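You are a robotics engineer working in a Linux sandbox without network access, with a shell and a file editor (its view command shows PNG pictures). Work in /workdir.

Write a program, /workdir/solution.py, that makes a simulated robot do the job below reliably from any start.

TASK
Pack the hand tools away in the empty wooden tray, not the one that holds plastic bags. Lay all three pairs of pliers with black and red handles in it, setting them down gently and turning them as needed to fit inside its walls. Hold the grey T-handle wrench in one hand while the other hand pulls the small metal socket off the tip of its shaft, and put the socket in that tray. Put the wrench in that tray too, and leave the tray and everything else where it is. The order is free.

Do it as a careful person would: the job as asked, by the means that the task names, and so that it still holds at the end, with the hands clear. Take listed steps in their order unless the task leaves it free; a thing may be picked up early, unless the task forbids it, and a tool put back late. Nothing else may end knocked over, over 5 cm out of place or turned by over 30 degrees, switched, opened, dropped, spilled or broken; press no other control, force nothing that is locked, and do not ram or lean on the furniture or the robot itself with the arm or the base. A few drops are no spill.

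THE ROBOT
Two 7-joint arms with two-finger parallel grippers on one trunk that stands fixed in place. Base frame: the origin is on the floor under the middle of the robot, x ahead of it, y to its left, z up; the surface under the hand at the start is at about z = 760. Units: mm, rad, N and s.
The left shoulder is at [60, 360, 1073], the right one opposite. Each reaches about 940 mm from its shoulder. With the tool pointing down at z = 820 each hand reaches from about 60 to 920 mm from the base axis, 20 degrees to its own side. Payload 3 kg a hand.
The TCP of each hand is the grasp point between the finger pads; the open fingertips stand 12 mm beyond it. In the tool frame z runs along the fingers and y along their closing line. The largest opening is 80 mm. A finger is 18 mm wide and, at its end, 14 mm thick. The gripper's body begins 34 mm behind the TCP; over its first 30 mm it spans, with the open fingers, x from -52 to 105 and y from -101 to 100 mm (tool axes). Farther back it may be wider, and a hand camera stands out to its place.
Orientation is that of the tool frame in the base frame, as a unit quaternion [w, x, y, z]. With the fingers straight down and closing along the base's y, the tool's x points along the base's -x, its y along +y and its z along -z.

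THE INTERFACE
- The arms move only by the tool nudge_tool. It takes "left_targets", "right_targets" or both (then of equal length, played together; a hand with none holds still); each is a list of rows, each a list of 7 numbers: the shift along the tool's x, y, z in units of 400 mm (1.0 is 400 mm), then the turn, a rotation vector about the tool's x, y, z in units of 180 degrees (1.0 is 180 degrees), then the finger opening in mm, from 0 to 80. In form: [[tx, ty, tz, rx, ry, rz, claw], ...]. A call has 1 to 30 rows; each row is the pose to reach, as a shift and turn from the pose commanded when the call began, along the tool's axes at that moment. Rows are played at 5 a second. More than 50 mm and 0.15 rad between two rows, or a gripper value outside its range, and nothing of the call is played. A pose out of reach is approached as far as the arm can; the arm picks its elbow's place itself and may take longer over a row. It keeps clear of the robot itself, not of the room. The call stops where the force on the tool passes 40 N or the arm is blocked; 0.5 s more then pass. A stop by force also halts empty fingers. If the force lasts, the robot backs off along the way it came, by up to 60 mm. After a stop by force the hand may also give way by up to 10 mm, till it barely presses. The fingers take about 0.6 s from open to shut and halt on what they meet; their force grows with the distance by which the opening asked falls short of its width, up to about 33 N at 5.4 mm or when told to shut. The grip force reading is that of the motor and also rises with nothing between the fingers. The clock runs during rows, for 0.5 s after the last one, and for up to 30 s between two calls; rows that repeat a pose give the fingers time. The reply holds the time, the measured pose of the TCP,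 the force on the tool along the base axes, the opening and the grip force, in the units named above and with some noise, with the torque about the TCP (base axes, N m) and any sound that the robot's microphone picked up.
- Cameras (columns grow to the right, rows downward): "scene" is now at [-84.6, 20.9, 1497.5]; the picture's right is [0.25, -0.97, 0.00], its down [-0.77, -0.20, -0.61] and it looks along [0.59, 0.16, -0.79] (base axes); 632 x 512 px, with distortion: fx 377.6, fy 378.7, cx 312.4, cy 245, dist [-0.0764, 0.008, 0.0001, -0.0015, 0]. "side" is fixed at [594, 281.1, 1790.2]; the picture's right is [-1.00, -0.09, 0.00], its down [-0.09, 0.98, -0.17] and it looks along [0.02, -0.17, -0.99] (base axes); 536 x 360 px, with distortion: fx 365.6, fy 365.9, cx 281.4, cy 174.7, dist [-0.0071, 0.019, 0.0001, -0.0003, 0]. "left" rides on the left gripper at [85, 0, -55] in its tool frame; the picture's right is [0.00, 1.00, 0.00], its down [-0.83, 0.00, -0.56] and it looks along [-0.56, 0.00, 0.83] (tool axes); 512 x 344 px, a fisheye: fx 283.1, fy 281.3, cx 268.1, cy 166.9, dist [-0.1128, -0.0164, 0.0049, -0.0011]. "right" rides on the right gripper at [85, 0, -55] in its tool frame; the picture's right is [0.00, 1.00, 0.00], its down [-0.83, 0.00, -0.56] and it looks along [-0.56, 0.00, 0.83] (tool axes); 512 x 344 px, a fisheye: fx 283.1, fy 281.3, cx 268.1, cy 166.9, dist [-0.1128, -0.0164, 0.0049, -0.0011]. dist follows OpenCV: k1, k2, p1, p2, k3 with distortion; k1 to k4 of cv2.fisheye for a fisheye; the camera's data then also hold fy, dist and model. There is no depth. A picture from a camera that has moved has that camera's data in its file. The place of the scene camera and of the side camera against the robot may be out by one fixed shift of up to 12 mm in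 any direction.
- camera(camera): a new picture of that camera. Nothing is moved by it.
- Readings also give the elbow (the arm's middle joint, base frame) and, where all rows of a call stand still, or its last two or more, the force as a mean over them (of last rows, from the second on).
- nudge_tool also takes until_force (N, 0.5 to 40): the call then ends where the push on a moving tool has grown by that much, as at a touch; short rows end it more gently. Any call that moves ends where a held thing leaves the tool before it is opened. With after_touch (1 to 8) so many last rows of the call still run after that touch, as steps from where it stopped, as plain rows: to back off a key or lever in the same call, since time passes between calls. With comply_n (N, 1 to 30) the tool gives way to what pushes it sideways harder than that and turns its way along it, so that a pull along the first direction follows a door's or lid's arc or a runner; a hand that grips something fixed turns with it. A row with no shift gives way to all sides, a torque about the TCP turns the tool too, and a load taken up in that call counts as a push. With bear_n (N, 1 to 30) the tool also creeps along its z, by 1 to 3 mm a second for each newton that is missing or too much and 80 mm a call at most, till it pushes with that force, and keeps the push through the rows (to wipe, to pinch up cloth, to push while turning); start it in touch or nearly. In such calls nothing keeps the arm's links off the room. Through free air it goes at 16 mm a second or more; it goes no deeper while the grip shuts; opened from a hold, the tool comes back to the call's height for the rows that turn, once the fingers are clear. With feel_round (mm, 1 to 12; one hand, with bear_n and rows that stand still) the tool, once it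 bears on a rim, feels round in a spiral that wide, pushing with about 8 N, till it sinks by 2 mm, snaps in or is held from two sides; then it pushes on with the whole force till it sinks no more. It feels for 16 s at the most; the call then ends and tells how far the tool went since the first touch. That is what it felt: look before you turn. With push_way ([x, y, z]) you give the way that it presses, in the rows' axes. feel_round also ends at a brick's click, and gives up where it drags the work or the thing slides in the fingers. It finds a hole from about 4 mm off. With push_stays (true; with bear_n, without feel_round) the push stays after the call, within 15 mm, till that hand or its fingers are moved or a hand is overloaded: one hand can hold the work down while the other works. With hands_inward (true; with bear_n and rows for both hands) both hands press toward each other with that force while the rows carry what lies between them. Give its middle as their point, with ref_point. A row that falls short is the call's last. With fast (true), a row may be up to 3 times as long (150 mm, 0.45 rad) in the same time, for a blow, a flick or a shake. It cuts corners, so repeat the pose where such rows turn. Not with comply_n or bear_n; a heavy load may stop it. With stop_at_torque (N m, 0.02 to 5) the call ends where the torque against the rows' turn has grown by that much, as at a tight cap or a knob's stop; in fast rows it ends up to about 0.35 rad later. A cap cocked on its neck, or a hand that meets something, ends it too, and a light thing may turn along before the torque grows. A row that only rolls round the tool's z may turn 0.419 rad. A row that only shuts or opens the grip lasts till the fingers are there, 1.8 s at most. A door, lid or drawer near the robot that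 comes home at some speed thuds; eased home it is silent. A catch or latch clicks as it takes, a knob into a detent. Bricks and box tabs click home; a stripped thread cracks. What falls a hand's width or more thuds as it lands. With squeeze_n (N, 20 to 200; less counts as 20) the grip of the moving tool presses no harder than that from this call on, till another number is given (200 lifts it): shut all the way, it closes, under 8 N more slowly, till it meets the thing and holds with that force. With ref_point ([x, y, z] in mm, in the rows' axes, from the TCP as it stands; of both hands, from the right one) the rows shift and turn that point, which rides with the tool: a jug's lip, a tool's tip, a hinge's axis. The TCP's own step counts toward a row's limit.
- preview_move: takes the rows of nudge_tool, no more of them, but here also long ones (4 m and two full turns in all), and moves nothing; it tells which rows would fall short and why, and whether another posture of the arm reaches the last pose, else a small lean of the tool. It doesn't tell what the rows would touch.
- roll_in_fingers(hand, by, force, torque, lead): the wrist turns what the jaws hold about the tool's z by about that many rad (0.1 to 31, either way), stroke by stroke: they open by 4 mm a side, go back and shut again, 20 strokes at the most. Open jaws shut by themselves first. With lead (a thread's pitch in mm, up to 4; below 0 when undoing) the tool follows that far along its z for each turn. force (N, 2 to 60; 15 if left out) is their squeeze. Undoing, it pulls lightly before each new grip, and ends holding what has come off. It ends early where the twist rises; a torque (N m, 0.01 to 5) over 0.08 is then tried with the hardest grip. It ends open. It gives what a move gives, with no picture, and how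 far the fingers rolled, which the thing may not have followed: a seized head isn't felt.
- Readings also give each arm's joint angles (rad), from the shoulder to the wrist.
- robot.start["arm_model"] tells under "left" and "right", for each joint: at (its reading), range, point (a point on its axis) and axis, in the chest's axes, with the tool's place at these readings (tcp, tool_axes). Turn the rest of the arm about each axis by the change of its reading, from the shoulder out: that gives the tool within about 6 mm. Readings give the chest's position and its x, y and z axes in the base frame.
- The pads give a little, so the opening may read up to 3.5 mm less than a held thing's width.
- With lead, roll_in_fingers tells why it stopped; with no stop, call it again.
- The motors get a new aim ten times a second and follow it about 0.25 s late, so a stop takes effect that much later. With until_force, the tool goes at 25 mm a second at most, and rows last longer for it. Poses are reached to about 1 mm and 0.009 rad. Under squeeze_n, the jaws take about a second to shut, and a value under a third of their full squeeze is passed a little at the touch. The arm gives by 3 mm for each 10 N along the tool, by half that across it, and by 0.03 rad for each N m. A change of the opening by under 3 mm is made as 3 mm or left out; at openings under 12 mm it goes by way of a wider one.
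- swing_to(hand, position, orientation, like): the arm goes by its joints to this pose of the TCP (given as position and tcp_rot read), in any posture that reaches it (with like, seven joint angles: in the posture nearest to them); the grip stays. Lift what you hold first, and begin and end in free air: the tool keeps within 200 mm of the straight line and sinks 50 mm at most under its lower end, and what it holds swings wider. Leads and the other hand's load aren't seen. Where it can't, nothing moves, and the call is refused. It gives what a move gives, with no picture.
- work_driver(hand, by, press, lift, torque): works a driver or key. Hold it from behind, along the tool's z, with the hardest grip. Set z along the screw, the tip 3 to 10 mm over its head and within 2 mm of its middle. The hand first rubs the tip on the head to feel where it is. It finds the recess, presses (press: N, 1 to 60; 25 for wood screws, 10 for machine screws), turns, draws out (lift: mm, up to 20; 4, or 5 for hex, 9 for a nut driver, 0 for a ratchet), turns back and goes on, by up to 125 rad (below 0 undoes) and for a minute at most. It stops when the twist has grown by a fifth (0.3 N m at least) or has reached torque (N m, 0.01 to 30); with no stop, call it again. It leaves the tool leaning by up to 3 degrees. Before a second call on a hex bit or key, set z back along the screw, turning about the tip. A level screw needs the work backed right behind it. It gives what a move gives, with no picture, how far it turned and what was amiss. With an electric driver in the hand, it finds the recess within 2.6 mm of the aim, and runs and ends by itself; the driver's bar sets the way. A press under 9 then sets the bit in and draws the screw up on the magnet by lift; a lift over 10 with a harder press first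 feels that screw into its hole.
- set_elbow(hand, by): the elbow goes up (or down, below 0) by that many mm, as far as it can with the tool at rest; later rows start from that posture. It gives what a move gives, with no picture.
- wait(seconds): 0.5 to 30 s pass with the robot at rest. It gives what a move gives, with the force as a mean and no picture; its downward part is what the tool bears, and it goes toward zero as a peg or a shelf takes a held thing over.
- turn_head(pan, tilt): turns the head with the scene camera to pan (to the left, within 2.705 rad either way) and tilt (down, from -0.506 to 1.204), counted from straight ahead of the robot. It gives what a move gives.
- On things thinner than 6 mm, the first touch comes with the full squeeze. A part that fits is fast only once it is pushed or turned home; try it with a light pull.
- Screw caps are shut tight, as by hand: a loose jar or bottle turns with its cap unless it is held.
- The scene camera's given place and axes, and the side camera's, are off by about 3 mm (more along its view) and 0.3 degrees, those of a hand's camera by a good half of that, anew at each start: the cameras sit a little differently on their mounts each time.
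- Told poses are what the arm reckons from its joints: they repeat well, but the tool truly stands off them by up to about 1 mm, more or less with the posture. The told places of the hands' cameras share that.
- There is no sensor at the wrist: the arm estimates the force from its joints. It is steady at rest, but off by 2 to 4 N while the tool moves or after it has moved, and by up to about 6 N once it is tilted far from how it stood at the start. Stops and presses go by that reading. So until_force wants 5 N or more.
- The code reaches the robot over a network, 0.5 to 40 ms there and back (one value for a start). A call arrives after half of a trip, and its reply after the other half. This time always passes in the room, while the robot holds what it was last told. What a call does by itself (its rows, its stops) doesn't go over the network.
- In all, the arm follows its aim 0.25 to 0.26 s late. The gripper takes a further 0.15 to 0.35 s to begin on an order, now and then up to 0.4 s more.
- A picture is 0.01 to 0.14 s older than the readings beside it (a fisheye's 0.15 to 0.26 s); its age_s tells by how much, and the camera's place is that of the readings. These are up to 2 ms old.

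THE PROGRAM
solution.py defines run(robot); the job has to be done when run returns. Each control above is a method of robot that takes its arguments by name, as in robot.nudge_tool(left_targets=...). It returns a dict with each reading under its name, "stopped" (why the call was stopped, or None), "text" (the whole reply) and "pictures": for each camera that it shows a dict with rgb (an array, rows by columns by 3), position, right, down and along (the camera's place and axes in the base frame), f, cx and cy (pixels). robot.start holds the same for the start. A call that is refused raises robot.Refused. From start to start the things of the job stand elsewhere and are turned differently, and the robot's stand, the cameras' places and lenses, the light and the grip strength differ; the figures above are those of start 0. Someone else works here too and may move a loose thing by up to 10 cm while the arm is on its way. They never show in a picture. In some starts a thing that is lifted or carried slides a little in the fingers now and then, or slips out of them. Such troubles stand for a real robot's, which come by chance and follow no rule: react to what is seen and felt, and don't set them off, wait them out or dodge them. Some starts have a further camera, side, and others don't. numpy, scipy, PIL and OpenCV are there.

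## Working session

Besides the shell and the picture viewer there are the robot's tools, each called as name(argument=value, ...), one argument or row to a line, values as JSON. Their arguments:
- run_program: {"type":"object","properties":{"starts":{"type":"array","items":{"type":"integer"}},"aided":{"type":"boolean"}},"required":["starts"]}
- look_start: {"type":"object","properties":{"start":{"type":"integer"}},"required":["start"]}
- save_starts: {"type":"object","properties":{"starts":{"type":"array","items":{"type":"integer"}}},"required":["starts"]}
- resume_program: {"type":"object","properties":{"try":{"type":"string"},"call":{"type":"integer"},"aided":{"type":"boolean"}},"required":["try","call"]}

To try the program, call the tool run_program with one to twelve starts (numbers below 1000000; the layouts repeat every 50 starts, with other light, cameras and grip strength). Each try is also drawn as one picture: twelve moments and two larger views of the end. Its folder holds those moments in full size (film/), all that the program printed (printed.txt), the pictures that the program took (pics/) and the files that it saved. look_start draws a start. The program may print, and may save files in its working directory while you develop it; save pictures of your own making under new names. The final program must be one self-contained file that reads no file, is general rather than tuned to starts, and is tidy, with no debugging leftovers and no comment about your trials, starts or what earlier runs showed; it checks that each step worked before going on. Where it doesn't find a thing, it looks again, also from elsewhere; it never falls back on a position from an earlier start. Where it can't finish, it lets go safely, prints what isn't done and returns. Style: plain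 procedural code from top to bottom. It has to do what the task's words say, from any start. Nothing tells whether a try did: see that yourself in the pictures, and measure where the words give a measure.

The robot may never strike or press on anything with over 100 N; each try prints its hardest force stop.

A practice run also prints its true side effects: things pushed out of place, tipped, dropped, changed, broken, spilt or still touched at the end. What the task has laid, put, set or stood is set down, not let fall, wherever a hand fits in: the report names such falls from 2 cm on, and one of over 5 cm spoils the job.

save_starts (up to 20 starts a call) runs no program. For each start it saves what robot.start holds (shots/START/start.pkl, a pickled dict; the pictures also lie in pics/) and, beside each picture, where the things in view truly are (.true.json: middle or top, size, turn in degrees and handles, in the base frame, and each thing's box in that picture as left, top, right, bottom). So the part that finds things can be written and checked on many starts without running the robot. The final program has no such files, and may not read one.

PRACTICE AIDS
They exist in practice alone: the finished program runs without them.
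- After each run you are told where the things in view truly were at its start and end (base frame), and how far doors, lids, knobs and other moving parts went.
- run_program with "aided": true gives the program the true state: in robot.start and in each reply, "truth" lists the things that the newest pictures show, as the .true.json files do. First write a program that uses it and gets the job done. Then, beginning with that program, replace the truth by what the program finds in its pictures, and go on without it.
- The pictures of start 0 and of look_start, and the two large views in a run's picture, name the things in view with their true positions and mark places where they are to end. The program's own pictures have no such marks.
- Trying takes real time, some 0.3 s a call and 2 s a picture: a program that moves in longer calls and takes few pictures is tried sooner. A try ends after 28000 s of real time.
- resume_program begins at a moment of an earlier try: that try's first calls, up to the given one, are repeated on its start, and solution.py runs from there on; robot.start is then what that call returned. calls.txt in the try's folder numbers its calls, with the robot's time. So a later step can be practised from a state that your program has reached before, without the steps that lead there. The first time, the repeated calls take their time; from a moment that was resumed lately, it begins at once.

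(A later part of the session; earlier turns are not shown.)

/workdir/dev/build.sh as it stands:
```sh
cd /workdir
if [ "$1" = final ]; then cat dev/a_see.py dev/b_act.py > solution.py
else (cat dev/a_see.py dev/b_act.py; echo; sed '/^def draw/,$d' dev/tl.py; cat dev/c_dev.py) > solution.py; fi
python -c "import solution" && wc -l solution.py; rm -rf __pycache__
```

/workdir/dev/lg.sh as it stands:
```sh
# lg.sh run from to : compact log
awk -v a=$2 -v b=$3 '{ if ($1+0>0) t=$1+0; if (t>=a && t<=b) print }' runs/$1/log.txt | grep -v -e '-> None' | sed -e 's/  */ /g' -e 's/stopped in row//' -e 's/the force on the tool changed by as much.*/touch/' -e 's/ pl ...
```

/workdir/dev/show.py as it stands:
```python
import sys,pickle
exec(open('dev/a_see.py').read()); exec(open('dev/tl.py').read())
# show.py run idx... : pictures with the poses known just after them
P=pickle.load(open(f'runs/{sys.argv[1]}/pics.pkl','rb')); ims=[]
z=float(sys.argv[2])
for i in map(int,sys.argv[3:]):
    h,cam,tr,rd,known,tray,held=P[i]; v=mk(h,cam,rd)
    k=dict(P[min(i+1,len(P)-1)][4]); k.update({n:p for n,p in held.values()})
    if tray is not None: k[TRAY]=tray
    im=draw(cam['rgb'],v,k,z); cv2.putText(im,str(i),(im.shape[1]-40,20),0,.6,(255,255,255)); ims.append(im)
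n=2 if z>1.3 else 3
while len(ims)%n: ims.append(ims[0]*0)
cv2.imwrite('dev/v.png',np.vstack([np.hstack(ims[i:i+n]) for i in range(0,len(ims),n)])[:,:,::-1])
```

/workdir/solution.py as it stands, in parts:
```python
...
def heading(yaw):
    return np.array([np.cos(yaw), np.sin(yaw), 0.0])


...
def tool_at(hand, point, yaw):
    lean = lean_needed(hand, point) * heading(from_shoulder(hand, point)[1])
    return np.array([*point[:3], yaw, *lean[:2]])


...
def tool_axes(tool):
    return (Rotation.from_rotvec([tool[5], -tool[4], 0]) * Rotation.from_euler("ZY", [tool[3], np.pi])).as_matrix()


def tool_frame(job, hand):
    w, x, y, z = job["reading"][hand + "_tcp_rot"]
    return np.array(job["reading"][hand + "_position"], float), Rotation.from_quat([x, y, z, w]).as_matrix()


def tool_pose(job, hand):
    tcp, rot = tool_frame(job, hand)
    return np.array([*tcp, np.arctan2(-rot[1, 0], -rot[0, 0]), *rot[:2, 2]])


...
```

run_program(
  starts=[4,5,6,8,11,19,20,22],
  aided=true,
)

```text
start 4: the program ran to its end; ended at 253 s after 162 calls; force stops 0; side effects: none; picture: runs/011_start4/film.png
truly, at the start (base frame, mm): long-nose pliers middle [644.0, -90.0, 782.0], turned -5.0 degrees; large wooden tray top [738.0, 288.0, 764.0], turned -150.0 degrees; flat-nose pliers middle [645.0, -79.0, 767.0], turned 0.0 degrees; small end pliers middle [607.0, -124.0, 767.0], turned 11.0 degrees; t-handle wrench middle [561.0, -17.0, 772.0], turned -80.0 degrees; large wooden tray middle [738.0, 288.0, 785.0], turned -150.0 degrees; buffing pad middle [410.0, 230.0, 775.0], turned -80.0 degrees; drill direction switch middle [747.0, -480.0, 928.0], slid to -4.0 (shut -4.0, open 4.0); small end pliers handle middle [598.0, -112.0, 767.0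], turned to 0.0 degrees (shut 0.0, open 32.0); empty plastic bag middle [703.0, -167.0, 764.0], its own corners [[737.0, -63.0, 766.0], [613.0, -224.0, 766.0], [676.0, -270.0, 760.0], [795.0, -118.0, 769.0]], 91% lying open; long-nose pliers handle middle [627.0, -63.0, 782.0], turned to -0.0 degrees (shut 0.0, open 32.0); bottle cap middle [861.0, -399.0, 864.0], turned -90.0 degrees; drill clutch ring middle [801.0, -483.0, 958.0], turned to 0.0 degrees (shut 0.0, open 180.0); wax tin lid middle [290.0, 220.0, 780.0], turned -90.0 degrees; cordless drill middle [742.0, -484.0, 889.0], turned 91.0 degrees; rag middle [705.0, -309.0, 769.0], its own corners [[725.0, -338.0, 774.0], [653.0, -274.0, 773.0], [719.0, -368.0, 782.0], [770.0, -289.0, 761.0]], 40% lying open
truly, at the end (base frame, mm): long-nose pliers middle [704.0, 361.0, 771.0], turned -60.0 degrees; large wooden tray top [738.0, 288.0, 764.0], turned -150.0 degrees; flat-nose pliers middle [697.0, 302.0, 771.0], turned -45.0 degrees; small end pliers middle [724.0, 237.0, 771.0], turned -29.0 degrees; t-handle wrench middle [777.0, 253.0, 774.0], turned -166.0 degrees; large wooden tray middle [738.0, 288.0, 785.0], turned -150.0 degrees; parts box lid middle [310.0, -620.0, 805.0], turned to -0.0 degrees (shut 0.0, open 170.0); parts box clip middle [266.0, -579.0, 782.0], turned to -0.0 degrees (shut 0.0, open 80.0); electric guitar middle [385.0, -507.0, 812.0], turned -118.0 degrees; parts box middle [308.0, -618.0, 773.0], turned -133.0 degrees; pickup switch middle [296.0, -234.0, 821.0], turned to -0.0 degrees (shut -20.0, open 20.0); neck volume shaft middle [316.0, -207.0, 815.0], turned to 0.0 degrees (shut 0.0, open 300.0); buffing pad middle [410.0, 230.0, 775.0], turned -80.0 degrees;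 neck tone shaft middle [274.0, -209.0, 815.0], turned to 0.0 degrees (shut 0.0, open 300.0); wax tin lid middle [290.0, 220.0, 780.0], turned -90.0 degrees; wax tin middle [290.0, 220.0, 771.0], turned -90.0 degrees
truly, parts that move: drill direction switch slides from -4 (shut) to 4 (open) mm: -4 at the start, -4 to -4 on the way, -4 at the end; small end pliers handle turns from 0 (shut) to 32 (open) degrees: 0 at the start, 0 to 0 on the way, 0 at the end; long-nose pliers handle turns from 0 (shut) to 32 (open) degrees: -0 at the start, -0 to -0 on the way, 0 at the end; drill clutch ring turns from 0 (shut) to 180 (open) degrees: 0 at the start, 0 to 0 on the way, 0 at the end; flat-nose pliers handle turns from 0 (shut) to 32 (open) degrees: 0 at the start, 0 to 0 on the way, 0 at the end; neck volume shaft turns from 0 (shut) to 300 (open) degrees: 0 at the start, 0 to 0 on the way, 0 at the end; bridge volume shaft turns from 0 (shut) to 300 (open) degrees: 0 at the start, 0 to 0 on the way, 0 at the end; parts box lid turns from 0 (shut) to 170 (open) degrees: -0 at the start, -0 to -0 on the way, -0 at the end
All tools are in the tray.

start 5: the program ran to its end; ended at 258 s after 164 calls; force stops 0; side effects: none; picture: runs/011_start5/film.png
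truly, at the start (base frame, mm): long-nose pliers middle [694.0, -90.0, 782.0], turned -5.0 degrees; large wooden tray top [722.0, 274.0, 764.0], turned 83.0 degrees; flat-nose pliers middle [695.0, -79.0, 767.0], turned 0.0 degrees; small end pliers middle [657.0, -124.0, 767.0], turned 11.0 degrees; t-handle wrench middle [611.0, -17.0, 772.0], turned -80.0 degrees; large wooden tray middle [722.0, 274.0, 785.0], turned 83.0 degrees; buffing pad middle [460.0, 230.0, 775.0], turned -80.0 degrees; fretboard balm tin lid middle [460.0, 120.0, 780.0], turned -90.0 degrees; wax tin lid middle [340.0, 220.0, 780.0], turned -90.0 degrees; fretboard balm tin middle [460.0, 120.0, 771.0], turned -90.0 degrees; wax tin middle [340.0, 220.0, 771.0], turned -90.0 degrees; drill direction switch middle [797.0, -480.0, 928.0], slid to -4.0 (shut -4.0, open 4.0); drill clutch ring middle [851.0, -483.0, 958.0], turned to 0.0 degrees (shut 0.0, open 180.0); small end pliers handle middle [648.0, -112.0, 767.0], turned to 0.0 degrees (shut 0.0, open 32.0); bottle cap middle [911.0, -399.0, 864.0], turned -90.0 degrees; long-nose pliers handle middle [677.0, -63.0, 782.0], turned to -0.0 degrees (shut 0.0, open 32.0)
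truly, at the end (base frame, mm): long-nose pliers middle [803.0, 256.0, 771.0], turned -113.0 degrees; large wooden tray top [722.0, 274.0, 764.0], turned 83.0 degrees; flat-nose pliers middle [732.0, 239.0, 771.0], turned 7.0 degrees; small end pliers middle [744.0, 301.0, 771.0], turned -37.0 degrees; t-handle wrench middle [670.0, 278.0, 774.0], turned 83.0 degrees; large wooden tray middle [722.0, 274.0, 785.0], turned 83.0 degrees; parts box lid middle [360.0, -620.0, 805.0], turned to -0.0 degrees (shut 0.0, open 170.0); parts box clip middle [316.0, -579.0, 782.0], turned to -0.0 degrees (shut 0.0, open 80.0); parts box middle [358.0, -618.0, 773.0], turned -133.0 degrees; electric guitar middle [435.0, -507.0, 812.0], turned -118.0 degrees; pickup switch middle [346.0, -234.0, 821.0], turned to -0.0 degrees (shut -20.0, open 20.0); neck volume shaft middle [366.0, -207.0, 815.0], turned to 0.0 degrees (shut 0.0, open 300.0); neck tone shaft middle [324.0, -209.0, 815.0], turned to 0.0 degrees (shut 0.0, open 300.0); wax tin lid middle [340.0, 220.0, 780.0], turned -90.0 degrees; buffing pad middle [460.0, 230.0, 775.0], turned -80.0 degrees; wax tin middle [340.0, 220.0, 771.0], turned -90.0 degrees
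truly, parts that move: drill direction switch slides from -4 (shut) to 4 (open) mm: -4 at the start, -4 to -4 on the way, -4 at the end; drill clutch ring turns from 0 (shut) to 180 (open) degrees: 0 at the start, 0 to 0 on the way, 0 at the end; small end pliers handle turns from 0 (shut) to 32 (open) degrees: 0 at the start, 0 to 0 on the way, 0 at the end; long-nose pliers handle turns from 0 (shut) to 32 (open) degrees: -0 at the start, -0 to -0 on the way, 0 at the end; drill trigger slides from 0 (shut) to 7 (open) mm: -0 at the start, -0 to -0 on the way, -0 at the end; flat-nose pliers handle turns from 0 (shut) to 32 (open) degrees: 0 at the start, 0 to 0 on the way, 0 at the end; neck volume shaft turns from 0 (shut) to 300 (open) degrees: 0 at the start, 0 to 0 on the way, 0 at the end; bridge volume shaft turns from 0 (shut) to 300 (open) degrees: 0 at the start, 0 to 0 on the way, 0 at the end
All tools are in the tray.

start 6: the program ran to its end; ended at 259 s after 163 calls; force stops 0; side effects: none; picture: runs/011_start6/film.png
truly, at the start (base frame, mm): long-nose pliers middle [694.0, -90.0, 782.0], turned -5.0 degrees; large wooden tray top [766.0, 314.0, 764.0], turned 70.0 degrees; flat-nose pliers middle [695.0, -79.0, 767.0], turned 0.0 degrees; small end pliers middle [657.0, -124.0, 767.0], turned 11.0 degrees; t-handle wrench middle [611.0, -17.0, 772.0], turned -80.0 degrees; large wooden tray middle [766.0, 314.0, 785.0], turned 70.0 degrees; buffing pad middle [460.0, 230.0, 775.0], turned -80.0 degrees; long-nose pliers handle middle [677.0, -63.0, 782.0], turned to -0.0 degrees (shut 0.0, open 32.0); small end pliers handle middle [648.0, -112.0, 767.0], turned to 0.0 degrees (shut 0.0, open 32.0); flat-nose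 pliers handle middle [678.0, -59.0, 767.0], turned to 0.0 degrees (shut 0.0, open 32.0); wax tin lid middle [340.0, 220.0, 780.0], turned -90.0 degrees; fretboard balm tin lid middle [460.0, 120.0, 780.0], turned -90.0 degrees; empty plastic bag middle [753.0, -167.0, 764.0], its own corners [[787.0, -63.0, 766.0], [663.0, -224.0, 766.0], [726.0, -270.0, 760.0], [845.0, -118.0, 769.0]], 91% lying open; wax tin middle [340.0, 220.0, 771.0], turned -90.0 degrees; fretboard balm tin middle [460.0, 120.0, 771.0], turned -90.0 degrees; nut socket middle [501.0, -38.0, 769.0], turned -80.0 degrees
truly, at the end (base frame, mm): long-nose pliers middle [698.0, 347.0, 771.0], turned -20.0 degrees; large wooden tray top [766.0, 314.0, 764.0], turned 70.0 degrees; flat-nose pliers middle [722.0, 295.0, 771.0], turned -5.0 degrees; small end pliers middle [800.0, 267.0, 771.0], turned 39.0 degrees; t-handle wrench middle [817.0, 316.0, 774.0], turned -126.0 degrees; large wooden tray middle [766.0, 314.0, 785.0], turned 70.0 degrees; parts box lid middle [360.0, -620.0, 805.0], turned to -0.0 degrees (shut 0.0, open 170.0); parts box clip middle [316.0, -579.0, 782.0], turned to -0.0 degrees (shut 0.0, open 80.0); parts box middle [358.0, -617.0, 773.0], turned -133.0 degrees; electric guitar middle [435.0, -507.0, 812.0], turned -118.0 degrees; pickup switch middle [346.0, -234.0, 821.0], turned to -0.0 degrees (shut -20.0, open 20.0); neck volume shaft middle [366.0, -207.0, 815.0], turned to 0.0 degrees (shut 0.0, open 300.0); neck tone shaft middle [324.0, -209.0, 815.0], turned to 0.0 degrees (shut 0.0, open 300.0); wax tin lid middle [340.0, 220.0, 780.0], turned -90.0 degrees; buffing pad middle [460.0, 230.0, 775.0], turned -80.0 degrees; wax tin middle [340.0, 220.0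, 771.0], turned -90.0 degrees
truly, parts that move: long-nose pliers handle turns from 0 (shut) to 32 (open) degrees: -0 at the start, -0 to -0 on the way, 0 at the end; small end pliers handle turns from 0 (shut) to 32 (open) degrees: 0 at the start, 0 to 0 on the way, 0 at the end; flat-nose pliers handle turns from 0 (shut) to 32 (open) degrees: 0 at the start, 0 to 0 on the way, 0 at the end; neck volume shaft turns from 0 (shut) to 300 (open) degrees: 0 at the start, 0 to 0 on the way, 0 at the end; bridge volume shaft turns from 0 (shut) to 300 (open) degrees: 0 at the start, 0 to 0 on the way, 0 at the end; pickup switch turns from -20 (shut) to 20 (open) degrees: -0 at the start, -0 to -0 on the way, -0 at the end; parts box lid turns from 0 (shut) to 170 (open) degrees: -0 at the start, -0 to -0 on the way, -0 at the end; parts box clip turns from 0 (shut) to 80 (open) degrees: -0 at the start, -0 to -0 on the way, -0 at the end
All tools are in the tray.

start 8: the program ran to its end; ended at 259 s after 163 calls; force stops 0; side effects: none; picture: runs/011_start8/film.png
truly, at the start (base frame, mm): long-nose pliers middle [694.0, -90.0, 782.0], turned -5.0 degrees; large wooden tray top [718.0, 237.0, 764.0], turned -65.0 degrees; flat-nose pliers middle [695.0, -79.0, 767.0], turned 0.0 degrees; small end pliers middle [657.0, -124.0, 767.0], turned 11.0 degrees; t-handle wrench middle [611.0, -17.0, 772.0], turned -80.0 degrees; large wooden tray middle [718.0, 237.0, 785.0], turned -65.0 degrees; electric guitar middle [435.0, -507.0, 812.0], turned -118.0 degrees; buffing pad middle [460.0, 230.0, 775.0], turned -80.0 degrees; neck volume shaft middle [366.0, -207.0, 815.0], turned to 0.0 degrees (shut 0.0, open 300.0); pickup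 switch middle [346.0, -234.0, 821.0], turned to -0.0 degrees (shut -20.0, open 20.0); drill direction switch middle [797.0, -480.0, 928.0], slid to -4.0 (shut -4.0, open 4.0); bridge volume shaft middle [363.0, -168.0, 813.0], turned to 0.0 degrees (shut 0.0, open 300.0); steel rule middle [679.0, -354.0, 760.0], turned -117.0 degrees; small end pliers handle middle [648.0, -112.0, 767.0], turned to 0.0 degrees (shut 0.0, open 32.0); wax tin lid middle [340.0, 220.0, 780.0], turned -90.0 degrees; cordless drill middle [792.0, -484.0, 889.0], turned 91.0 degrees
truly, at the end (base frame, mm): long-nose pliers middle [789.0, 269.0, 771.0], turned -80.0 degrees; large wooden tray top [718.0, 237.0, 764.0], turned -65.0 degrees; flat-nose pliers middle [741.0, 240.0, 771.0], turned -36.0 degrees; small end pliers middle [653.0, 236.0, 771.0], turned -65.0 degrees; t-handle wrench middle [683.0, 190.0, 774.0], turned 99.0 degrees; large wooden tray middle [718.0, 237.0, 785.0], turned -65.0 degrees; parts box lid middle [360.0, -620.0, 805.0], turned to -0.0 degrees (shut 0.0, open 170.0); parts box clip middle [316.0, -579.0, 782.0], turned to -0.0 degrees (shut 0.0, open 80.0); parts box middle [358.0, -618.0, 773.0], turned -133.0 degrees; electric guitar middle [435.0, -507.0, 812.0], turned -118.0 degrees; pickup switch middle [346.0, -234.0, 821.0], turned to -0.0 degrees (shut -20.0, open 20.0); neck volume shaft middle [366.0, -207.0, 815.0], turned to 0.0 degrees (shut 0.0, open 300.0); neck tone shaft middle [324.0, -209.0, 815.0], turned to 0.0 degrees (shut 0.0, open 300.0); wax tin lid middle [340.0, 220.0, 780.0], turned -90.0 degrees; buffing pad middle [460.0, 230.0, 775.0], turned -80.0 degrees; wax tin middle [340.0, 220.0, 771.0], turned -90.0 degrees
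truly, parts that move: neck volume shaft turns from 0 (shut) to 300 (open) degrees: 0 at the start, 0 to 0 on the way, 0 at the end; pickup switch turns from -20 (shut) to 20 (open) degrees: -0 at the start, -0 to -0 on the way, -0 at the end; drill direction switch slides from -4 (shut) to 4 (open) mm: -4 at the start, -4 to -4 on the way, -4 at the end; bridge volume shaft turns from 0 (shut) to 300 (open) degrees: 0 at the start, 0 to 0 on the way, 0 at the end; small end pliers handle turns from 0 (shut) to 32 (open) degrees: 0 at the start, 0 to 0 on the way, 0 at the end; long-nose pliers handle turns from 0 (shut) to 32 (open) degrees: -0 at the start, -0 to -0 on the way, 0 at the end; flat-nose pliers handle turns from 0 (shut) to 32 (open) degrees: 0 at the start, 0 to 0 on the way, 0 at the end; bridge tone shaft turns from 0 (shut) to 300 (open) degrees: 0 at the start, 0 to 0 on the way, 0 at the end
All tools are in the tray.

start 11: the program ran to its end; ended at 443 s after 261 calls; force stops 1, the hardest at 40 N; side effects: none; picture: runs/011_start11/film.png
truly, at the start (base frame, mm): long-nose pliers middle [744.0, -90.0, 782.0], turned -5.0 degrees; large wooden tray top [829.0, 210.0, 764.0], turned 88.0 degrees; flat-nose pliers middle [745.0, -79.0, 767.0], turned 0.0 degrees; small end pliers middle [707.0, -124.0, 767.0], turned 11.0 degrees; t-handle wrench middle [661.0, -17.0, 772.0], turned -80.0 degrees; large wooden tray middle [829.0, 210.0, 785.0], turned 88.0 degrees; electric guitar middle [485.0, -507.0, 812.0], turned -118.0 degrees; neck volume shaft middle [416.0, -207.0, 815.0], turned to 0.0 degrees (shut 0.0, open 300.0); pickup switch middle [396.0, -234.0, 821.0], turned to -0.0 degrees (shut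 -20.0, open 20.0); bridge volume shaft middle [413.0, -168.0, 813.0], turned to 0.0 degrees (shut 0.0, open 300.0); buffing pad middle [510.0, 230.0, 775.0], turned -80.0 degrees; neck tone shaft middle [374.0, -209.0, 815.0], turned to 0.0 degrees (shut 0.0, open 300.0); bridge tone shaft middle [372.0, -167.0, 813.0], turned to 0.0 degrees (shut 0.0, open 300.0); fretboard balm tin lid middle [510.0, 120.0, 780.0], turned -90.0 degrees; small end pliers handle middle [698.0, -112.0, 767.0], turned to 0.0 degrees (shut 0.0, open 32.0); fretboard balm tin middle [510.0, 120.0, 771.0], turned -90.0 degrees
truly, at the end (base frame, mm): long-nose pliers middle [877.0, 240.0, 771.0], turned 178.0 degrees; large wooden tray top [829.0, 210.0, 764.0], turned 88.0 degrees; flat-nose pliers middle [836.0, 193.0, 771.0], turned 163.0 degrees; small end pliers middle [782.0, 242.0, 772.0], turned -168.0 degrees; t-handle wrench middle [780.0, 213.0, 774.0], turned 88.0 degrees; large wooden tray middle [829.0, 210.0, 785.0], turned 88.0 degrees; parts box clip middle [366.0, -579.0, 782.0], turned to -0.0 degrees (shut 0.0, open 80.0); parts box lid middle [410.0, -620.0, 805.0], turned to -0.0 degrees (shut 0.0, open 170.0); parts box middle [408.0, -618.0, 773.0], turned -133.0 degrees; electric guitar middle [485.0, -507.0, 812.0], turned -118.0 degrees; pickup switch middle [396.0, -234.0, 821.0], turned to -0.0 degrees (shut -20.0, open 20.0); neck tone shaft middle [374.0, -209.0, 815.0], turned to 0.0 degrees (shut 0.0, open 300.0); neck volume shaft middle [416.0, -207.0, 815.0], turned to 0.0 degrees (shut 0.0, open 300.0); wax tin lid middle [390.0, 220.0, 780.0], turned -90.0 degrees; wax tin middle [390.0, 220.0, 771.0], turned -90.0 degrees; buffing pad middle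 [510.0, 230.0, 775.0], turned -80.0 degrees
truly, parts that move: neck volume shaft turns from 0 (shut) to 300 (open) degrees: 0 at the start, 0 to 0 on the way, 0 at the end; pickup switch turns from -20 (shut) to 20 (open) degrees: -0 at the start, -0 to -0 on the way, -0 at the end; bridge volume shaft turns from 0 (shut) to 300 (open) degrees: 0 at the start, 0 to 0 on the way, 0 at the end; neck tone shaft turns from 0 (shut) to 300 (open) degrees: 0 at the start, 0 to 0 on the way, 0 at the end; bridge tone shaft turns from 0 (shut) to 300 (open) degrees: 0 at the start, 0 to 0 on the way, 0 at the end; small end pliers handle turns from 0 (shut) to 32 (open) degrees: 0 at the start, 0 to 0 on the way, -0 at the end; long-nose pliers handle turns from 0 (shut) to 32 (open) degrees: -0 at the start, -0 to 0.1 on the way, 0.1 at the end; flat-nose pliers handle turns from 0 (shut) to 32 (open) degrees: 0 at the start, 0 to 0 on the way, 0 at the end
The flat-nose pliers slipped out of the left hand.
The small pliers slipped out of the right hand.
All tools are in the tray.

start 19: the program ran to its end; ended at 906 s after 604 calls; force stops 0; side effects: none; picture: runs/011_start19/film.png
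truly, at the start (base frame, mm): long-nose pliers middle [744.0, -90.0, 782.0], turned -5.0 degrees; large wooden tray top [709.0, 246.0, 764.0], turned 154.0 degrees; flat-nose pliers middle [745.0, -79.0, 767.0], turned 0.0 degrees; small end pliers middle [707.0, -124.0, 767.0], turned 11.0 degrees; t-handle wrench middle [661.0, -17.0, 772.0], turned -80.0 degrees; large wooden tray middle [709.0, 246.0, 785.0], turned 154.0 degrees; buffing pad middle [510.0, 230.0, 775.0], turned -80.0 degrees; electric guitar middle [485.0, -507.0, 812.0], turned -118.0 degrees; neck volume shaft middle [416.0, -207.0, 815.0], turned to 0.0 degrees (shut 0.0, open 300.0); small end pliers handle middle [698.0, -112.0, 767.0], turned to 0.0 degrees (shut 0.0, open 32.0); pickup switch middle [396.0, -234.0, 821.0], turned to -0.0 degrees (shut -20.0, open 20.0); bridge volume shaft middle [413.0, -168.0, 813.0], turned to 0.0 degrees (shut 0.0, open 300.0); long-nose pliers handle middle [727.0, -63.0, 782.0], turned to -0.0 degrees (shut 0.0, open 32.0); fretboard balm tin lid middle [510.0, 120.0, 780.0], turned -90.0 degrees; steel rule middle [729.0, -354.0, 760.0], turned -117.0 degrees; drill direction switch middle [847.0, -480.0, 928.0], slid to -4.0 (shut -4.0, open 4.0)
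truly, at the end (base frame, mm): long-nose pliers middle [668.0, 149.0, 771.0], turned -26.0 degrees; large wooden tray top [710.0, 247.0, 764.0], turned 154.0 degrees; flat-nose pliers middle [709.0, 249.0, 771.0], turned -146.0 degrees; small end pliers middle [698.0, 295.0, 771.0], turned 45.0 degrees; t-handle wrench middle [705.0, 316.0, 778.0], turned -41.0 degrees; large wooden tray middle [710.0, 247.0, 785.0], turned 154.0 degrees; parts box clip middle [366.0, -579.0, 782.0], turned to -0.0 degrees (shut 0.0, open 80.0); parts box lid middle [410.0, -620.0, 805.0], turned to -0.0 degrees (shut 0.0, open 170.0); parts box middle [408.0, -618.0, 773.0], turned -133.0 degrees; electric guitar middle [485.0, -507.0, 812.0], turned -118.0 degrees; pickup switch middle [396.0, -234.0, 821.0], turned to -0.0 degrees (shut -20.0, open 20.0); neck tone shaft middle [374.0, -209.0, 815.0], turned to 0.0 degrees (shut 0.0, open 300.0); neck volume shaft middle [416.0, -207.0, 815.0], turned to 0.0 degrees (shut 0.0, open 300.0); wax tin lid middle [390.0, 220.0, 780.0], turned -90.0 degrees; wax tin middle [390.0, 220.0, 771.0], turned -90.0 degrees; bridge tone shaft middle [372.0, -167.0, 813.0], turned to 0.0 degrees (shut 0.0, open 300.0)
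truly, parts that move: neck volume shaft turns from 0 (shut) to 300 (open) degrees: 0 at the start, 0 to 0 on the way, 0 at the end; small end pliers handle turns from 0 (shut) to 32 (open) degrees: 0 at the start, 0 to 0.8 on the way, 0.8 at the end; pickup switch turns from -20 (shut) to 20 (open) degrees: -0 at the start, -0 to -0 on the way, -0 at the end; bridge volume shaft turns from 0 (shut) to 300 (open) degrees: 0 at the start, 0 to 0 on the way, 0 at the end; long-nose pliers handle turns from 0 (shut) to 32 (open) degrees: -0 at the start, -0 to -0 on the way, 0 at the end; drill direction switch slides from -4 (shut) to 4 (open) mm: -4 at the start, -4 to -4 on the way, -4 at the end; bridge tone shaft turns from 0 (shut) to 300 (open) degrees: 0 at the start, 0 to 0 on the way, 0 at the end; neck tone shaft turns from 0 (shut) to 300 (open) degrees: 0 at the start, 0 to 0 on the way, 0 at the end
Not done: the socket is still on the wrench.
Not done: the socket was not seen lying in the tray.

start 20: the program ran to its end; ended at 377 s after 229 calls; force stops 0; side effects: none; picture: runs/011_start20/film.png
truly, at the start (base frame, mm): long-nose pliers middle [744.0, -90.0, 782.0], turned -5.0 degrees; large wooden tray top [766.0, 324.0, 764.0], turned -140.0 degrees; flat-nose pliers middle [745.0, -79.0, 767.0], turned 0.0 degrees; small end pliers middle [707.0, -124.0, 767.0], turned 11.0 degrees; t-handle wrench middle [661.0, -17.0, 772.0], turned -80.0 degrees; large wooden tray middle [766.0, 324.0, 785.0], turned -140.0 degrees; buffing pad middle [510.0, 230.0, 775.0], turned -80.0 degrees; wax tin lid middle [390.0, 220.0, 780.0], turned -90.0 degrees; small end pliers handle middle [698.0, -112.0, 767.0], turned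 to 0.0 degrees (shut 0.0, open 32.0); fretboard balm tin lid middle [510.0, 120.0, 780.0], turned -90.0 degrees; electric guitar middle [485.0, -507.0, 812.0], turned -118.0 degrees; wax tin middle [390.0, 220.0, 771.0], turned -90.0 degrees; long-nose pliers handle middle [727.0, -63.0, 782.0], turned to -0.0 degrees (shut 0.0, open 32.0); neck volume shaft middle [416.0, -207.0, 815.0], turned to 0.0 degrees (shut 0.0, open 300.0); fretboard balm tin middle [510.0, 120.0, 771.0], turned -90.0 degrees; bridge volume shaft middle [413.0, -168.0, 813.0], turned to 0.0 degrees (shut 0.0, open 300.0)
truly, at the end (base frame, mm): long-nose pliers middle [733.0, 371.0, 771.0], turned -170.0 degrees; large wooden tray top [766.0, 324.0, 764.0], turned -140.0 degrees; flat-nose pliers middle [709.0, 397.0, 771.0], turned 24.0 degrees; small end pliers middle [814.0, 310.0, 771.0], turned -125.0 degrees; t-handle wrench middle [771.0, 280.0, 774.0], turned -124.0 degrees; large wooden tray middle [766.0, 324.0, 785.0], turned -140.0 degrees; parts box lid middle [410.0, -620.0, 805.0], turned to -0.0 degrees (shut 0.0, open 170.0); parts box clip middle [366.0, -579.0, 782.0], turned to -0.0 degrees (shut 0.0, open 80.0); parts box middle [408.0, -617.0, 773.0], turned -133.0 degrees; electric guitar middle [485.0, -507.0, 812.0], turned -118.0 degrees; pickup switch middle [396.0, -234.0, 821.0], turned to -0.0 degrees (shut -20.0, open 20.0); neck tone shaft middle [374.0, -209.0, 815.0], turned to 0.0 degrees (shut 0.0, open 300.0); neck volume shaft middle [416.0, -207.0, 815.0], turned to 0.0 degrees (shut 0.0, open 300.0); wax tin lid middle [390.0, 220.0, 780.0], turned -90.0 degrees; wax tin middle [390.0, 220.0, 771.0], turned -90.0 degrees; buffing pad middle [510.0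, 230.0, 775.0], turned -80.0 degrees
truly, parts that move: small end pliers handle turns from 0 (shut) to 32 (open) degrees: 0 at the start, 0 to 0 on the way, 0 at the end; long-nose pliers handle turns from 0 (shut) to 32 (open) degrees: -0 at the start, -0 to 0.2 on the way, 0.1 at the end; neck volume shaft turns from 0 (shut) to 300 (open) degrees: 0 at the start, 0 to 0 on the way, 0 at the end; bridge volume shaft turns from 0 (shut) to 300 (open) degrees: 0 at the start, 0 to 0 on the way, 0 at the end; pickup switch turns from -20 (shut) to 20 (open) degrees: -0 at the start, -0 to -0 on the way, -0 at the end; flat-nose pliers handle turns from 0 (shut) to 32 (open) degrees: 0 at the start, 0 to 0 on the way, 0 at the end; bridge tone shaft turns from 0 (shut) to 300 (open) degrees: 0 at the start, 0 to 0 on the way, 0 at the end; neck tone shaft turns from 0 (shut) to 300 (open) degrees: 0 at the start, 0 to 0 on the way, 0 at the end
All tools are in the tray.

start 22: the program ran to its end; ended at 433 s after 259 calls; force stops 0; side effects: none; picture: runs/011_start22/film.png
truly, at the start (base frame, mm): long-nose pliers middle [744.0, -90.0, 782.0], turned -5.0 degrees; large wooden tray top [806.0, 290.0, 764.0], turned -180.0 degrees; flat-nose pliers middle [745.0, -79.0, 767.0], turned 0.0 degrees; small end pliers middle [707.0, -124.0, 767.0], turned 11.0 degrees; t-handle wrench middle [661.0, -17.0, 772.0], turned -80.0 degrees; large wooden tray middle [806.0, 290.0, 785.0], turned -180.0 degrees; buffing pad middle [510.0, 230.0, 775.0], turned -80.0 degrees; wax tin lid middle [390.0, 220.0, 780.0], turned -90.0 degrees; wax tin middle [390.0, 220.0, 771.0], turned -90.0 degrees; fretboard balm tin lid middle [510.0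, 120.0, 780.0], turned -90.0 degrees; bridge volume shaft middle [413.0, -168.0, 813.0], turned to 0.0 degrees (shut 0.0, open 300.0); neck volume shaft middle [416.0, -207.0, 815.0], turned to 0.0 degrees (shut 0.0, open 300.0); fretboard balm tin middle [510.0, 120.0, 771.0], turned -90.0 degrees; pickup switch middle [396.0, -234.0, 821.0], turned to -0.0 degrees (shut -20.0, open 20.0); waxing pad middle [380.0, 120.0, 775.0], turned -80.0 degrees; bridge tone shaft middle [372.0, -167.0, 813.0], turned to 0.0 degrees (shut 0.0, open 300.0)
truly, at the end (base frame, mm): long-nose pliers middle [800.0, 333.0, 771.0], turned 0.0 degrees; large wooden tray top [806.0, 290.0, 764.0], turned -180.0 degrees; flat-nose pliers middle [803.0, 385.0, 771.0], turned -15.0 degrees; small end pliers middle [784.0, 271.0, 771.0], turned -75.0 degrees; t-handle wrench middle [833.0, 229.0, 774.0], turned 167.0 degrees; large wooden tray middle [806.0, 290.0, 785.0], turned -180.0 degrees; parts box clip middle [366.0, -579.0, 782.0], turned to -0.0 degrees (shut 0.0, open 80.0); parts box lid middle [410.0, -620.0, 805.0], turned to -0.0 degrees (shut 0.0, open 170.0); parts box middle [408.0, -618.0, 773.0], turned -133.0 degrees; electric guitar middle [485.0, -507.0, 812.0], turned -118.0 degrees; pickup switch middle [396.0, -234.0, 821.0], turned to -0.0 degrees (shut -20.0, open 20.0); neck tone shaft middle [374.0, -209.0, 815.0], turned to 0.0 degrees (shut 0.0, open 300.0); neck volume shaft middle [416.0, -207.0, 815.0], turned to 0.0 degrees (shut 0.0, open 300.0); wax tin lid middle [390.0, 220.0, 780.0], turned -90.0 degrees; wax tin middle [390.0, 220.0, 771.0], turned -90.0 degrees; buffing pad middle [510.0, 230.0, 775.0], turned -80.0 degrees
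truly, parts that move: bridge volume shaft turns from 0 (shut) to 300 (open) degrees: 0 at the start, 0 to 0 on the way, 0 at the end; neck volume shaft turns from 0 (shut) to 300 (open) degrees: 0 at the start, 0 to 0 on the way, 0 at the end; pickup switch turns from -20 (shut) to 20 (open) degrees: -0 at the start, -0 to -0 on the way, -0 at the end; bridge tone shaft turns from 0 (shut) to 300 (open) degrees: 0 at the start, 0 to 0 on the way, 0 at the end; neck tone shaft turns from 0 (shut) to 300 (open) degrees: 0 at the start, 0 to 0 on the way, 0 at the end; small end pliers handle turns from 0 (shut) to 32 (open) degrees: 0 at the start, 0 to 0 on the way, 0 at the end; long-nose pliers handle turns from 0 (shut) to 32 (open) degrees: -0 at the start, -0 to -0 on the way, 0 at the end; flat-nose pliers handle turns from 0 (shut) to 32 (open) degrees: 0 at the start, 0 to 0 on the way, 0 at the end
All tools are in the tray.
```

```bash
cd /workdir && grep -n '> ' runs/011_start19/log.txt | grep -v -e '->' | cut -c1-110 | head -40; sh dev/lg.sh 011_start19 225 300
```

```text
1:   0.0 > survey  (long-nose pliers flat-nose pliers small pliers wrench) 660
14:  19.5 > pack  long-nose pliers
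20:  29.5 > grasp  right long-nose pliers [758 -79 782.4|355 0 0 1] (2 0 0 7.50)
26:  41.9 > lay_on_table  right
35:  62.2 > grasp  left long-nose pliers [617 39 767.4|-1 0 0 0] (2 0 0 7.50)
41:  74.3 > lay_in_tray 
53:  90.1 > pack  flat-nose pliers
59:  99.8 > grasp  right flat-nose pliers [772 -70 767.4|-0 0 0 0] (2 0 0 7.50)
65: 112.3 > lay_on_table  right
74: 133.5 > grasp  left flat-nose pliers [616 39 767.4|-0 0 0 0] (2 0 0 7.50)
81: 141.4 > grasp  left flat-nose pliers [549 -2 767.4|325 0 0 0] (2 0 0 7.50)
87: 153.1 > lay_in_tray 
99: 174.0 > pack  small pliers
103: 183.6 > grasp  right small pliers [727 -115 767.4|11 0 0 0] (2 0 0 7.50)
109: 197.3 > lay_on_table  right
118: 218.7 > grasp  left small pliers [697 -99 767.4|-46 0 0 0] (2 0 0 7.50)
124: 230.5 > lay_in_tray 
148: 289.9 > pull_socket 
152: 299.6 > grasp  right wrench [705 -8 773.2|371 -2 -0 0] (-1 0 3.14 1.50)
159: 319.8 > draw_socket 
163: 323.9 > grasp  left socket on its shaft [594 64 845.3|-50 -7 -1 0] (-4 0 0 3)
169: 328.1 > grasp  left socket on its shaft [592 65 846.3|-51 -3 -1 0] (-4 0 0 3)
175: 331.7 > grasp  left socket on its shaft [593 63 845.4|-51 -2 -1 0] (17 0 0 3)
181: 335.1 > grasp  left socket on its shaft [592 64 846.3|-51 -3 -1 0] (17 0 0 3)
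185: 339.3 > lay_on_table  right
193: 356.4 > grasp  right wrench [677 -59 772.8|329 -2 -0 0] (-1 0 3.14 1.50)
200: 373.4 > draw_socket 
204: 377.6 > grasp  left socket on its shaft [591 53 845.6|-50 -2 0 0] (-4 0 0 3)
210: 381.1 > grasp  left socket on its shaft [590 53 844.5|-50 -4 0 0] (-4 0 0 3)
216: 384.5 > grasp  left socket on its shaft [590 53 844.7|-50 -3 0 0] (17 0 0 3)
222: 388.3 > grasp  left socket on its shaft [589 54 846.0|-50 -0 0 0] (17 0 0 3)
226: 392.6 > lay_on_table  right
234: 410.8 > grasp  right wrench [687 -79 772.8|344 -2 -0 0] (-1 0 3.14 1.50)
241: 428.5 > draw_socket 
245: 432.5 > grasp  left socket on its shaft [593 50 842.2|-49 -5 0 0] (-4 0 0 3)
251: 435.8 > grasp  left socket on its shaft [593 49 840.7|-49 -9 -0 0] (-4 0 0 3)
257: 439.2 > grasp  left socket on its shaft [592 52 845.2|-50 -3 -0 0] (17 0 0 3)
263: 442.6 > grasp  left socket on its shaft [593 49 840.5|-49 -6 -0 0] (17 0 0 3)
267: 446.8 > lay_on_table  right
274: 465.9 > grasp  right wrench [688 -80 772.9|343 -2 -1 0] (-1 0 3.14 1.50)
 227.1 feel_down left [699 -99 774.9|-46 0 -0] -> 0.80
 228.4 nudge left [699 -99 775.6|-46 -0 -0] F [0.3, -0.4, 1.9] gap 15.7 36.1 
 228.4 grasp -> True
 230.5 fit small [38] 0.97 [697 -98 849.5|-46 0 0 0] -> [697 -99 849.5|-46 -5 0 0] err [-0.5 -1.2 0.5] y-1 p-5 r0 o0
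 230.5 > lay_in_tray 
 230.5 plan_tray small -> [698 180 0.0|214 0 -0] cpu 1.3
 235.6 fit small [39] 0.81 [699 182 849.4|-145 -5 0 0] -> [700 182 849.4|-146 -5 0 0] err [-0.7 1.2 0.4] y-1 p-5 r0 o0
 235.6 tray_still_there (view) -> False
 242.0 tray [40, 41] ('[706 246 810.0|65 0 0 0]', '0.69', '[-2.8 0.3 0.0] y-179 p0 r0 o0')
 242.0 plan_tray small -> [698 180 0.0|215 0 -0] cpu 1.4
 250.4 fit small [42] 0.81 [699 181 849.8|-146 -6 0 0] -> [699 181 849.8|-146 -5 0 0] err [0.2 1.2 -0.2] y-0 p-5 r0 o0
 250.4 tray_still_there (view) -> False
 256.7 tray [43, 44] ('[707 246 810.0|64 0 0 0]', '0.66', '[-1.9 -0.2 0.0] y-180 p0 r0 o0')
 256.7 plan_tray small -> [698 180 0.0|214 0 -0] cpu 1.4
 265.1 fit small [45] 0.80 [700 181 849.7|-147 -5 0 0] -> [700 180 849.7|-146 -5 0 0] err [-0.4 0.5 -0.3] y-0 p-5 r0 o0
 265.1 tray_still_there (view) -> False
 271.6 tray [46, 47] ('[706 246 810.0|64 0 0 0]', '0.68', '[-3.0 -0.0 0.0] y-180 p0 r0 o0')
 271.6 plan_tray small -> [714 312 0.0|394 0 -0] cpu 1.4
 277.2 fit small [48] 0.97 [712 309 850.5|34 -6 -0 0] -> [712 308 850.5|34 -3 -0 0] err [-0.7 -1.8 0.5] y0 p-3 r-0 o0
 277.2 tray_still_there (view) -> True
 283.1 feel_down left [714 312 775.9|394 0 -0] -> 2.90
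 284.6 nudge left [714 312 778.9|35 0 0] F [0.7, 0.9, 0.0] gap 28.6 0.0 
 289.9 find [49, 50] missing [] 
 small 0.84 [711 308 771.4|34 0 0 0] err [-1.9 -1.8 0.4] y0 p0 r0 o0 
 long-n 0.84 [683 152 771.4|334 0 0 0] err [-0.8 -0.5 0.4] y-1 p0 r0 o0 
 flat-n 0.83 [685 223 771.4|215 0 0 0] err [-3.6 -1.6 0.4] y1 p0 r0 o0
 289.9 > pull_socket 
 299.6 find [51, 52] missing [] 
 wrench 0.70 [705 -8 773.2|371 -2 -0 0] err [-3.2 0.2 -0.2] y-0 p-2 r-0 o0 
 long-n 0.51 [682 154 771.4|334 0 0 0] err [-2.4 0.6 0.4] y-1 p0 r0 o0
 299.6 > grasp right wrench [705 -8 773.2|371 -2 -0 0] (-1 0 3.14 1.50)
```

```bash
cd /workdir && sh dev/lg.sh 011_start19 309 330; python dev/show.py 011_start19 1 39 42 54 55 56 57
```

```text
 312.5 feel_down right [709 -9 774.7|551 0 0] -> 0.49
 314.0 nudge right [709 -9 775.0|-169 0 0] F [-0.8, -2.9, -0.7] gap 21.0 36.0 
 314.0 grasp -> True
 316.1 fit wrench [54] 0.84 [709 -8 855.8|11 -1 -1 0] -> [709 -10 855.8|11 2 -1 0] err [1.0 -2.4 0.4] y0 p2 r-1 o0
 316.1 plan_table right [700 -70 0.0|-230 0 0] gap 10
 319.8 > draw_socket 
 323.1 SHORT left [613 79 941.1|-50 0 -0] [609 87 942.8|-49 -0 0] [0.246, 0.353, 0.23, 1.951, -0.108, 0.855, -0.328]
 323.9 SHORT left [567 41 941.1|-50 0 -0] [608 87 943.0|-49 0 0] [0.244, 0.349, 0.23, 1.957, -0.106, 0.85, -0.326]
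 323.9 fit socket [55, 56] 0.99 [597 51 841.1|-50 3 -1 0] -> [593 65 848.2|-50 -5 -1 0] err [-5.1 10.3 19.2] y1 p-5 r-1 o0
 323.9 > grasp left socket on its shaft [594 64 845.3|-50 -7 -1 0] (-4 0 0 3)
 326.0 SHORT left [591 67 907.9|-50 0 -0] [599 76 925.6|-50 0 0] [0.585, 0.358, -0.106, 1.984, 0.051, 0.799, -0.415]
 326.0 grasp -> False
 327.4 SHORT left [615 70 925.8|-50 0 -0] [599 76 925.6|-50 0 0] [0.585, 0.358, -0.106, 1.984, 0.051, 0.799, -0.415]
 328.1 SHORT left [575 37 925.8|-50 0 -0] [599 76 925.6|-50 0 0] [0.585, 0.358, -0.106, 1.984, 0.051, 0.799, -0.415]
 328.1 fit socket [57, 58] 0.99 [597 52 840.8|-50 3 -1 0] -> [592 64 845.8|-51 -4 -1 0] err [-6.3 10.3 16.8] y0 p-4 r-1 o0
 328.1 > grasp left socket on its shaft [592 65 846.3|-51 -3 -1 0] (-4 0 0 3)
 329.6 SHORT left [589 68 909.1|-51 0 -0] [599 76 924.5|-50 0 0] [0.586, 0.36, -0.105, 1.984, 0.051, 0.798, -0.415]
 329.6 grasp -> False
```

View /workdir/dev/v.png

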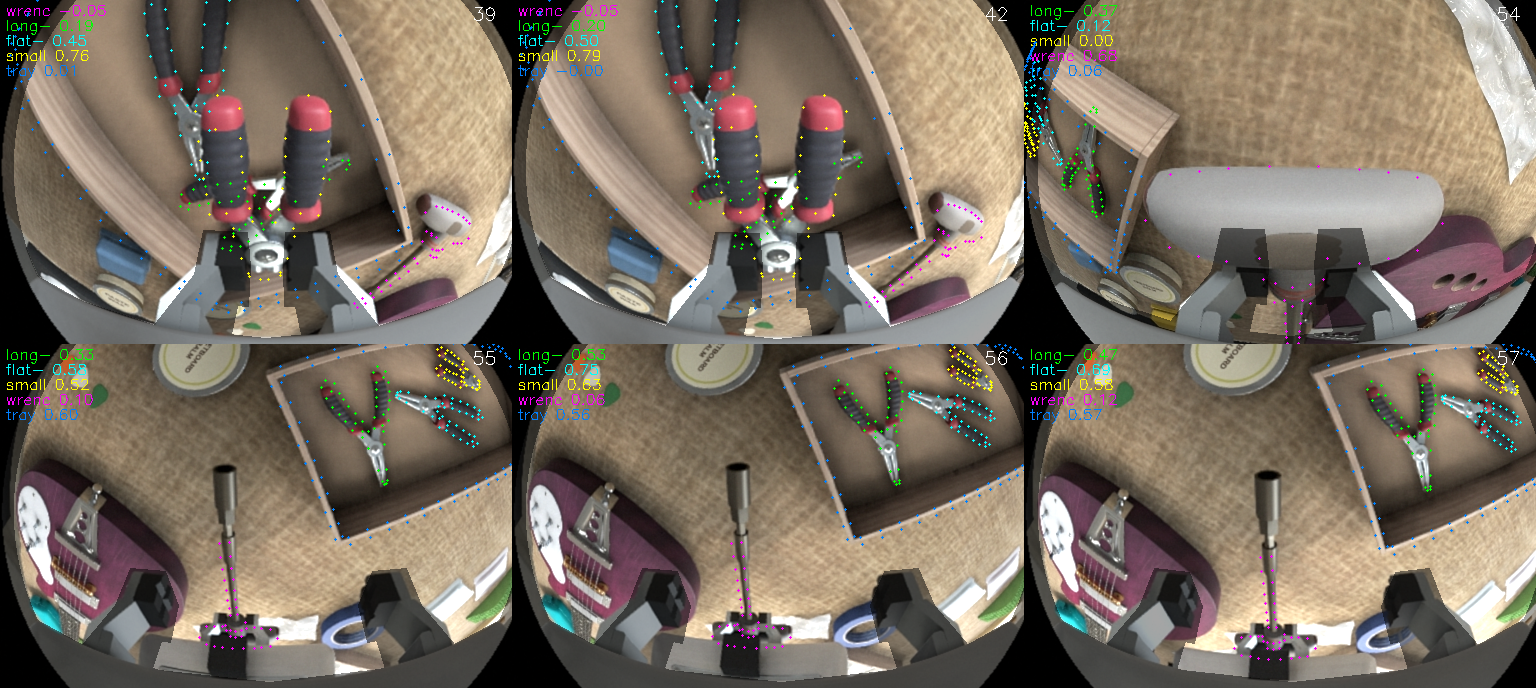

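```bash
cd /workdir && ls runs/011_start19 && awk '$2>314 && $2<330' runs/011_start19/calls.txt | head -3 | cut -c1-300; head -3 runs/011_start19/calls.txt | cut -c1-200; grep -n -e ' 31[4-9]\.' -e ' 32[0-6]\.' runs/011_start19/calls.txt | cut -c1-200; for r in runs/01[01]_*; do echo $r $(grep -B1 '> draw_socket' $r/log.txt | grep plan_table | head -1 | cut -c20-) SHORT $(grep -c SHORT $r/log.txt); done
```

```text
calls.txt
clutter.png
film
film.png
log.txt
pics
pics.pkl
printed.txt
solution.py
188 316.1 s nudge_tool
189 316.1 s camera
190 318.7 s nudge_tool
1 2.3 s nudge_tool
2 3.6 s nudge_tool
3 3.6 s camera
187:187 314.0 s nudge_tool
188:188 316.1 s nudge_tool
189:189 316.1 s camera
190:190 318.7 s nudge_tool
191:191 319.8 s nudge_tool
192:192 323.1 s nudge_tool
193:193 323.1 s camera
194:194 323.9 s nudge_tool
195:195 323.9 s camera
196:196 326.0 s nudge_tool
runs/010_start1 right [610 -20 0.0|120 0 0] gap 23 SHORT 0
runs/010_start15 right [610 40 0.0|-239 0 0] gap 41 SHORT 0
runs/010_start2 right [680 -10 0.0|-255 0 0] gap 29 SHORT 0
runs/010_start3 right [630 -110 0.0|135 0 0] gap 6 SHORT 3
runs/010_start36 right [520 280 0.0|-255 0 0] gap 19 SHORT 0
runs/010_start38 right [680 40 0.0|105 0 0] gap 31 SHORT 0
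runs/011_start11 right [680 -10 0.0|-240 0 0] gap 23 SHORT 0
runs/011_start19 right [700 -70 0.0|-230 0 0] gap 10 SHORT 81
runs/011_start20 right [670 -10 0.0|110 0 0] gap 26 SHORT 0
runs/011_start22 right [680 0 0.0|-239 0 0] gap 26 SHORT 1
runs/011_start4 right [600 10 0.0|120 0 0] gap 25 SHORT 0
runs/011_start5 right [630 -40 0.0|109 0 0] gap 22 SHORT 0
runs/011_start6 right [630 -10 0.0|120 0 0] gap 22 SHORT 0
runs/011_start8 right [660 -90 0.0|128 0 0] gap 23 SHORT 0
```

```bash
cd /workdir && sh dev/build.sh final && cat >> solution.py <<'EOF'

def rows_to(job, hand, tools):
    tcp, rot = tool_frame(job, hand)
    return [[float(v) for v in (*(t[:3] - tcp) @ rot / 400, *Rotation.from_matrix(rot.T @ tool_axes(t)).as_rotvec() / np.pi, g)] for t, g in tools]

def run(robot):
    job = {"robot": robot, "reading": robot.start}
    out = open("log.txt", "w")
    print({k: v for k, v in robot.start.items() if "elbow" in k or "joint" in k or "position" in k}, file=out)
    first = True
    for x, y in ((700, -70), (600, -110), (520, 0), (600, 0), (700, 0), (620, 150), (520, 280)):
        line = []
        for d in range(60, 150, 10):
            a = np.radians(d); R = tool_at("right", [x, y, 835], a)
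            s = np.array([x, y, 835]) + 161 * heading(a); side = heading(a + np.pi / 2) * 30
            L = [tool_at("left", s + o, a - np.pi) for o in (90 * heading(a) + [0, 0, 100], side + [0, 0, 100], -side + [0, 0, 100], [0, 0, 60], [0, 0, 0])]
            r = robot.preview_move(left_targets=rows_to(job, "left", [(t, 80) for t in [tool_pose(job, "left")] + L]), right_targets=rows_to(job, "right", [(R, 0)] * 6))
            if first or (x, y, d) == (700, -70, 130): print({k: v for k, v in r.items() if k != "pictures"}, file=out); first = False
            line.append((d, r["text"]))
        pickle.dump(line, open(f"p{x}_{y}.pkl", "wb"))
import pickle
EOF
```

```text
1128 solution.py
```

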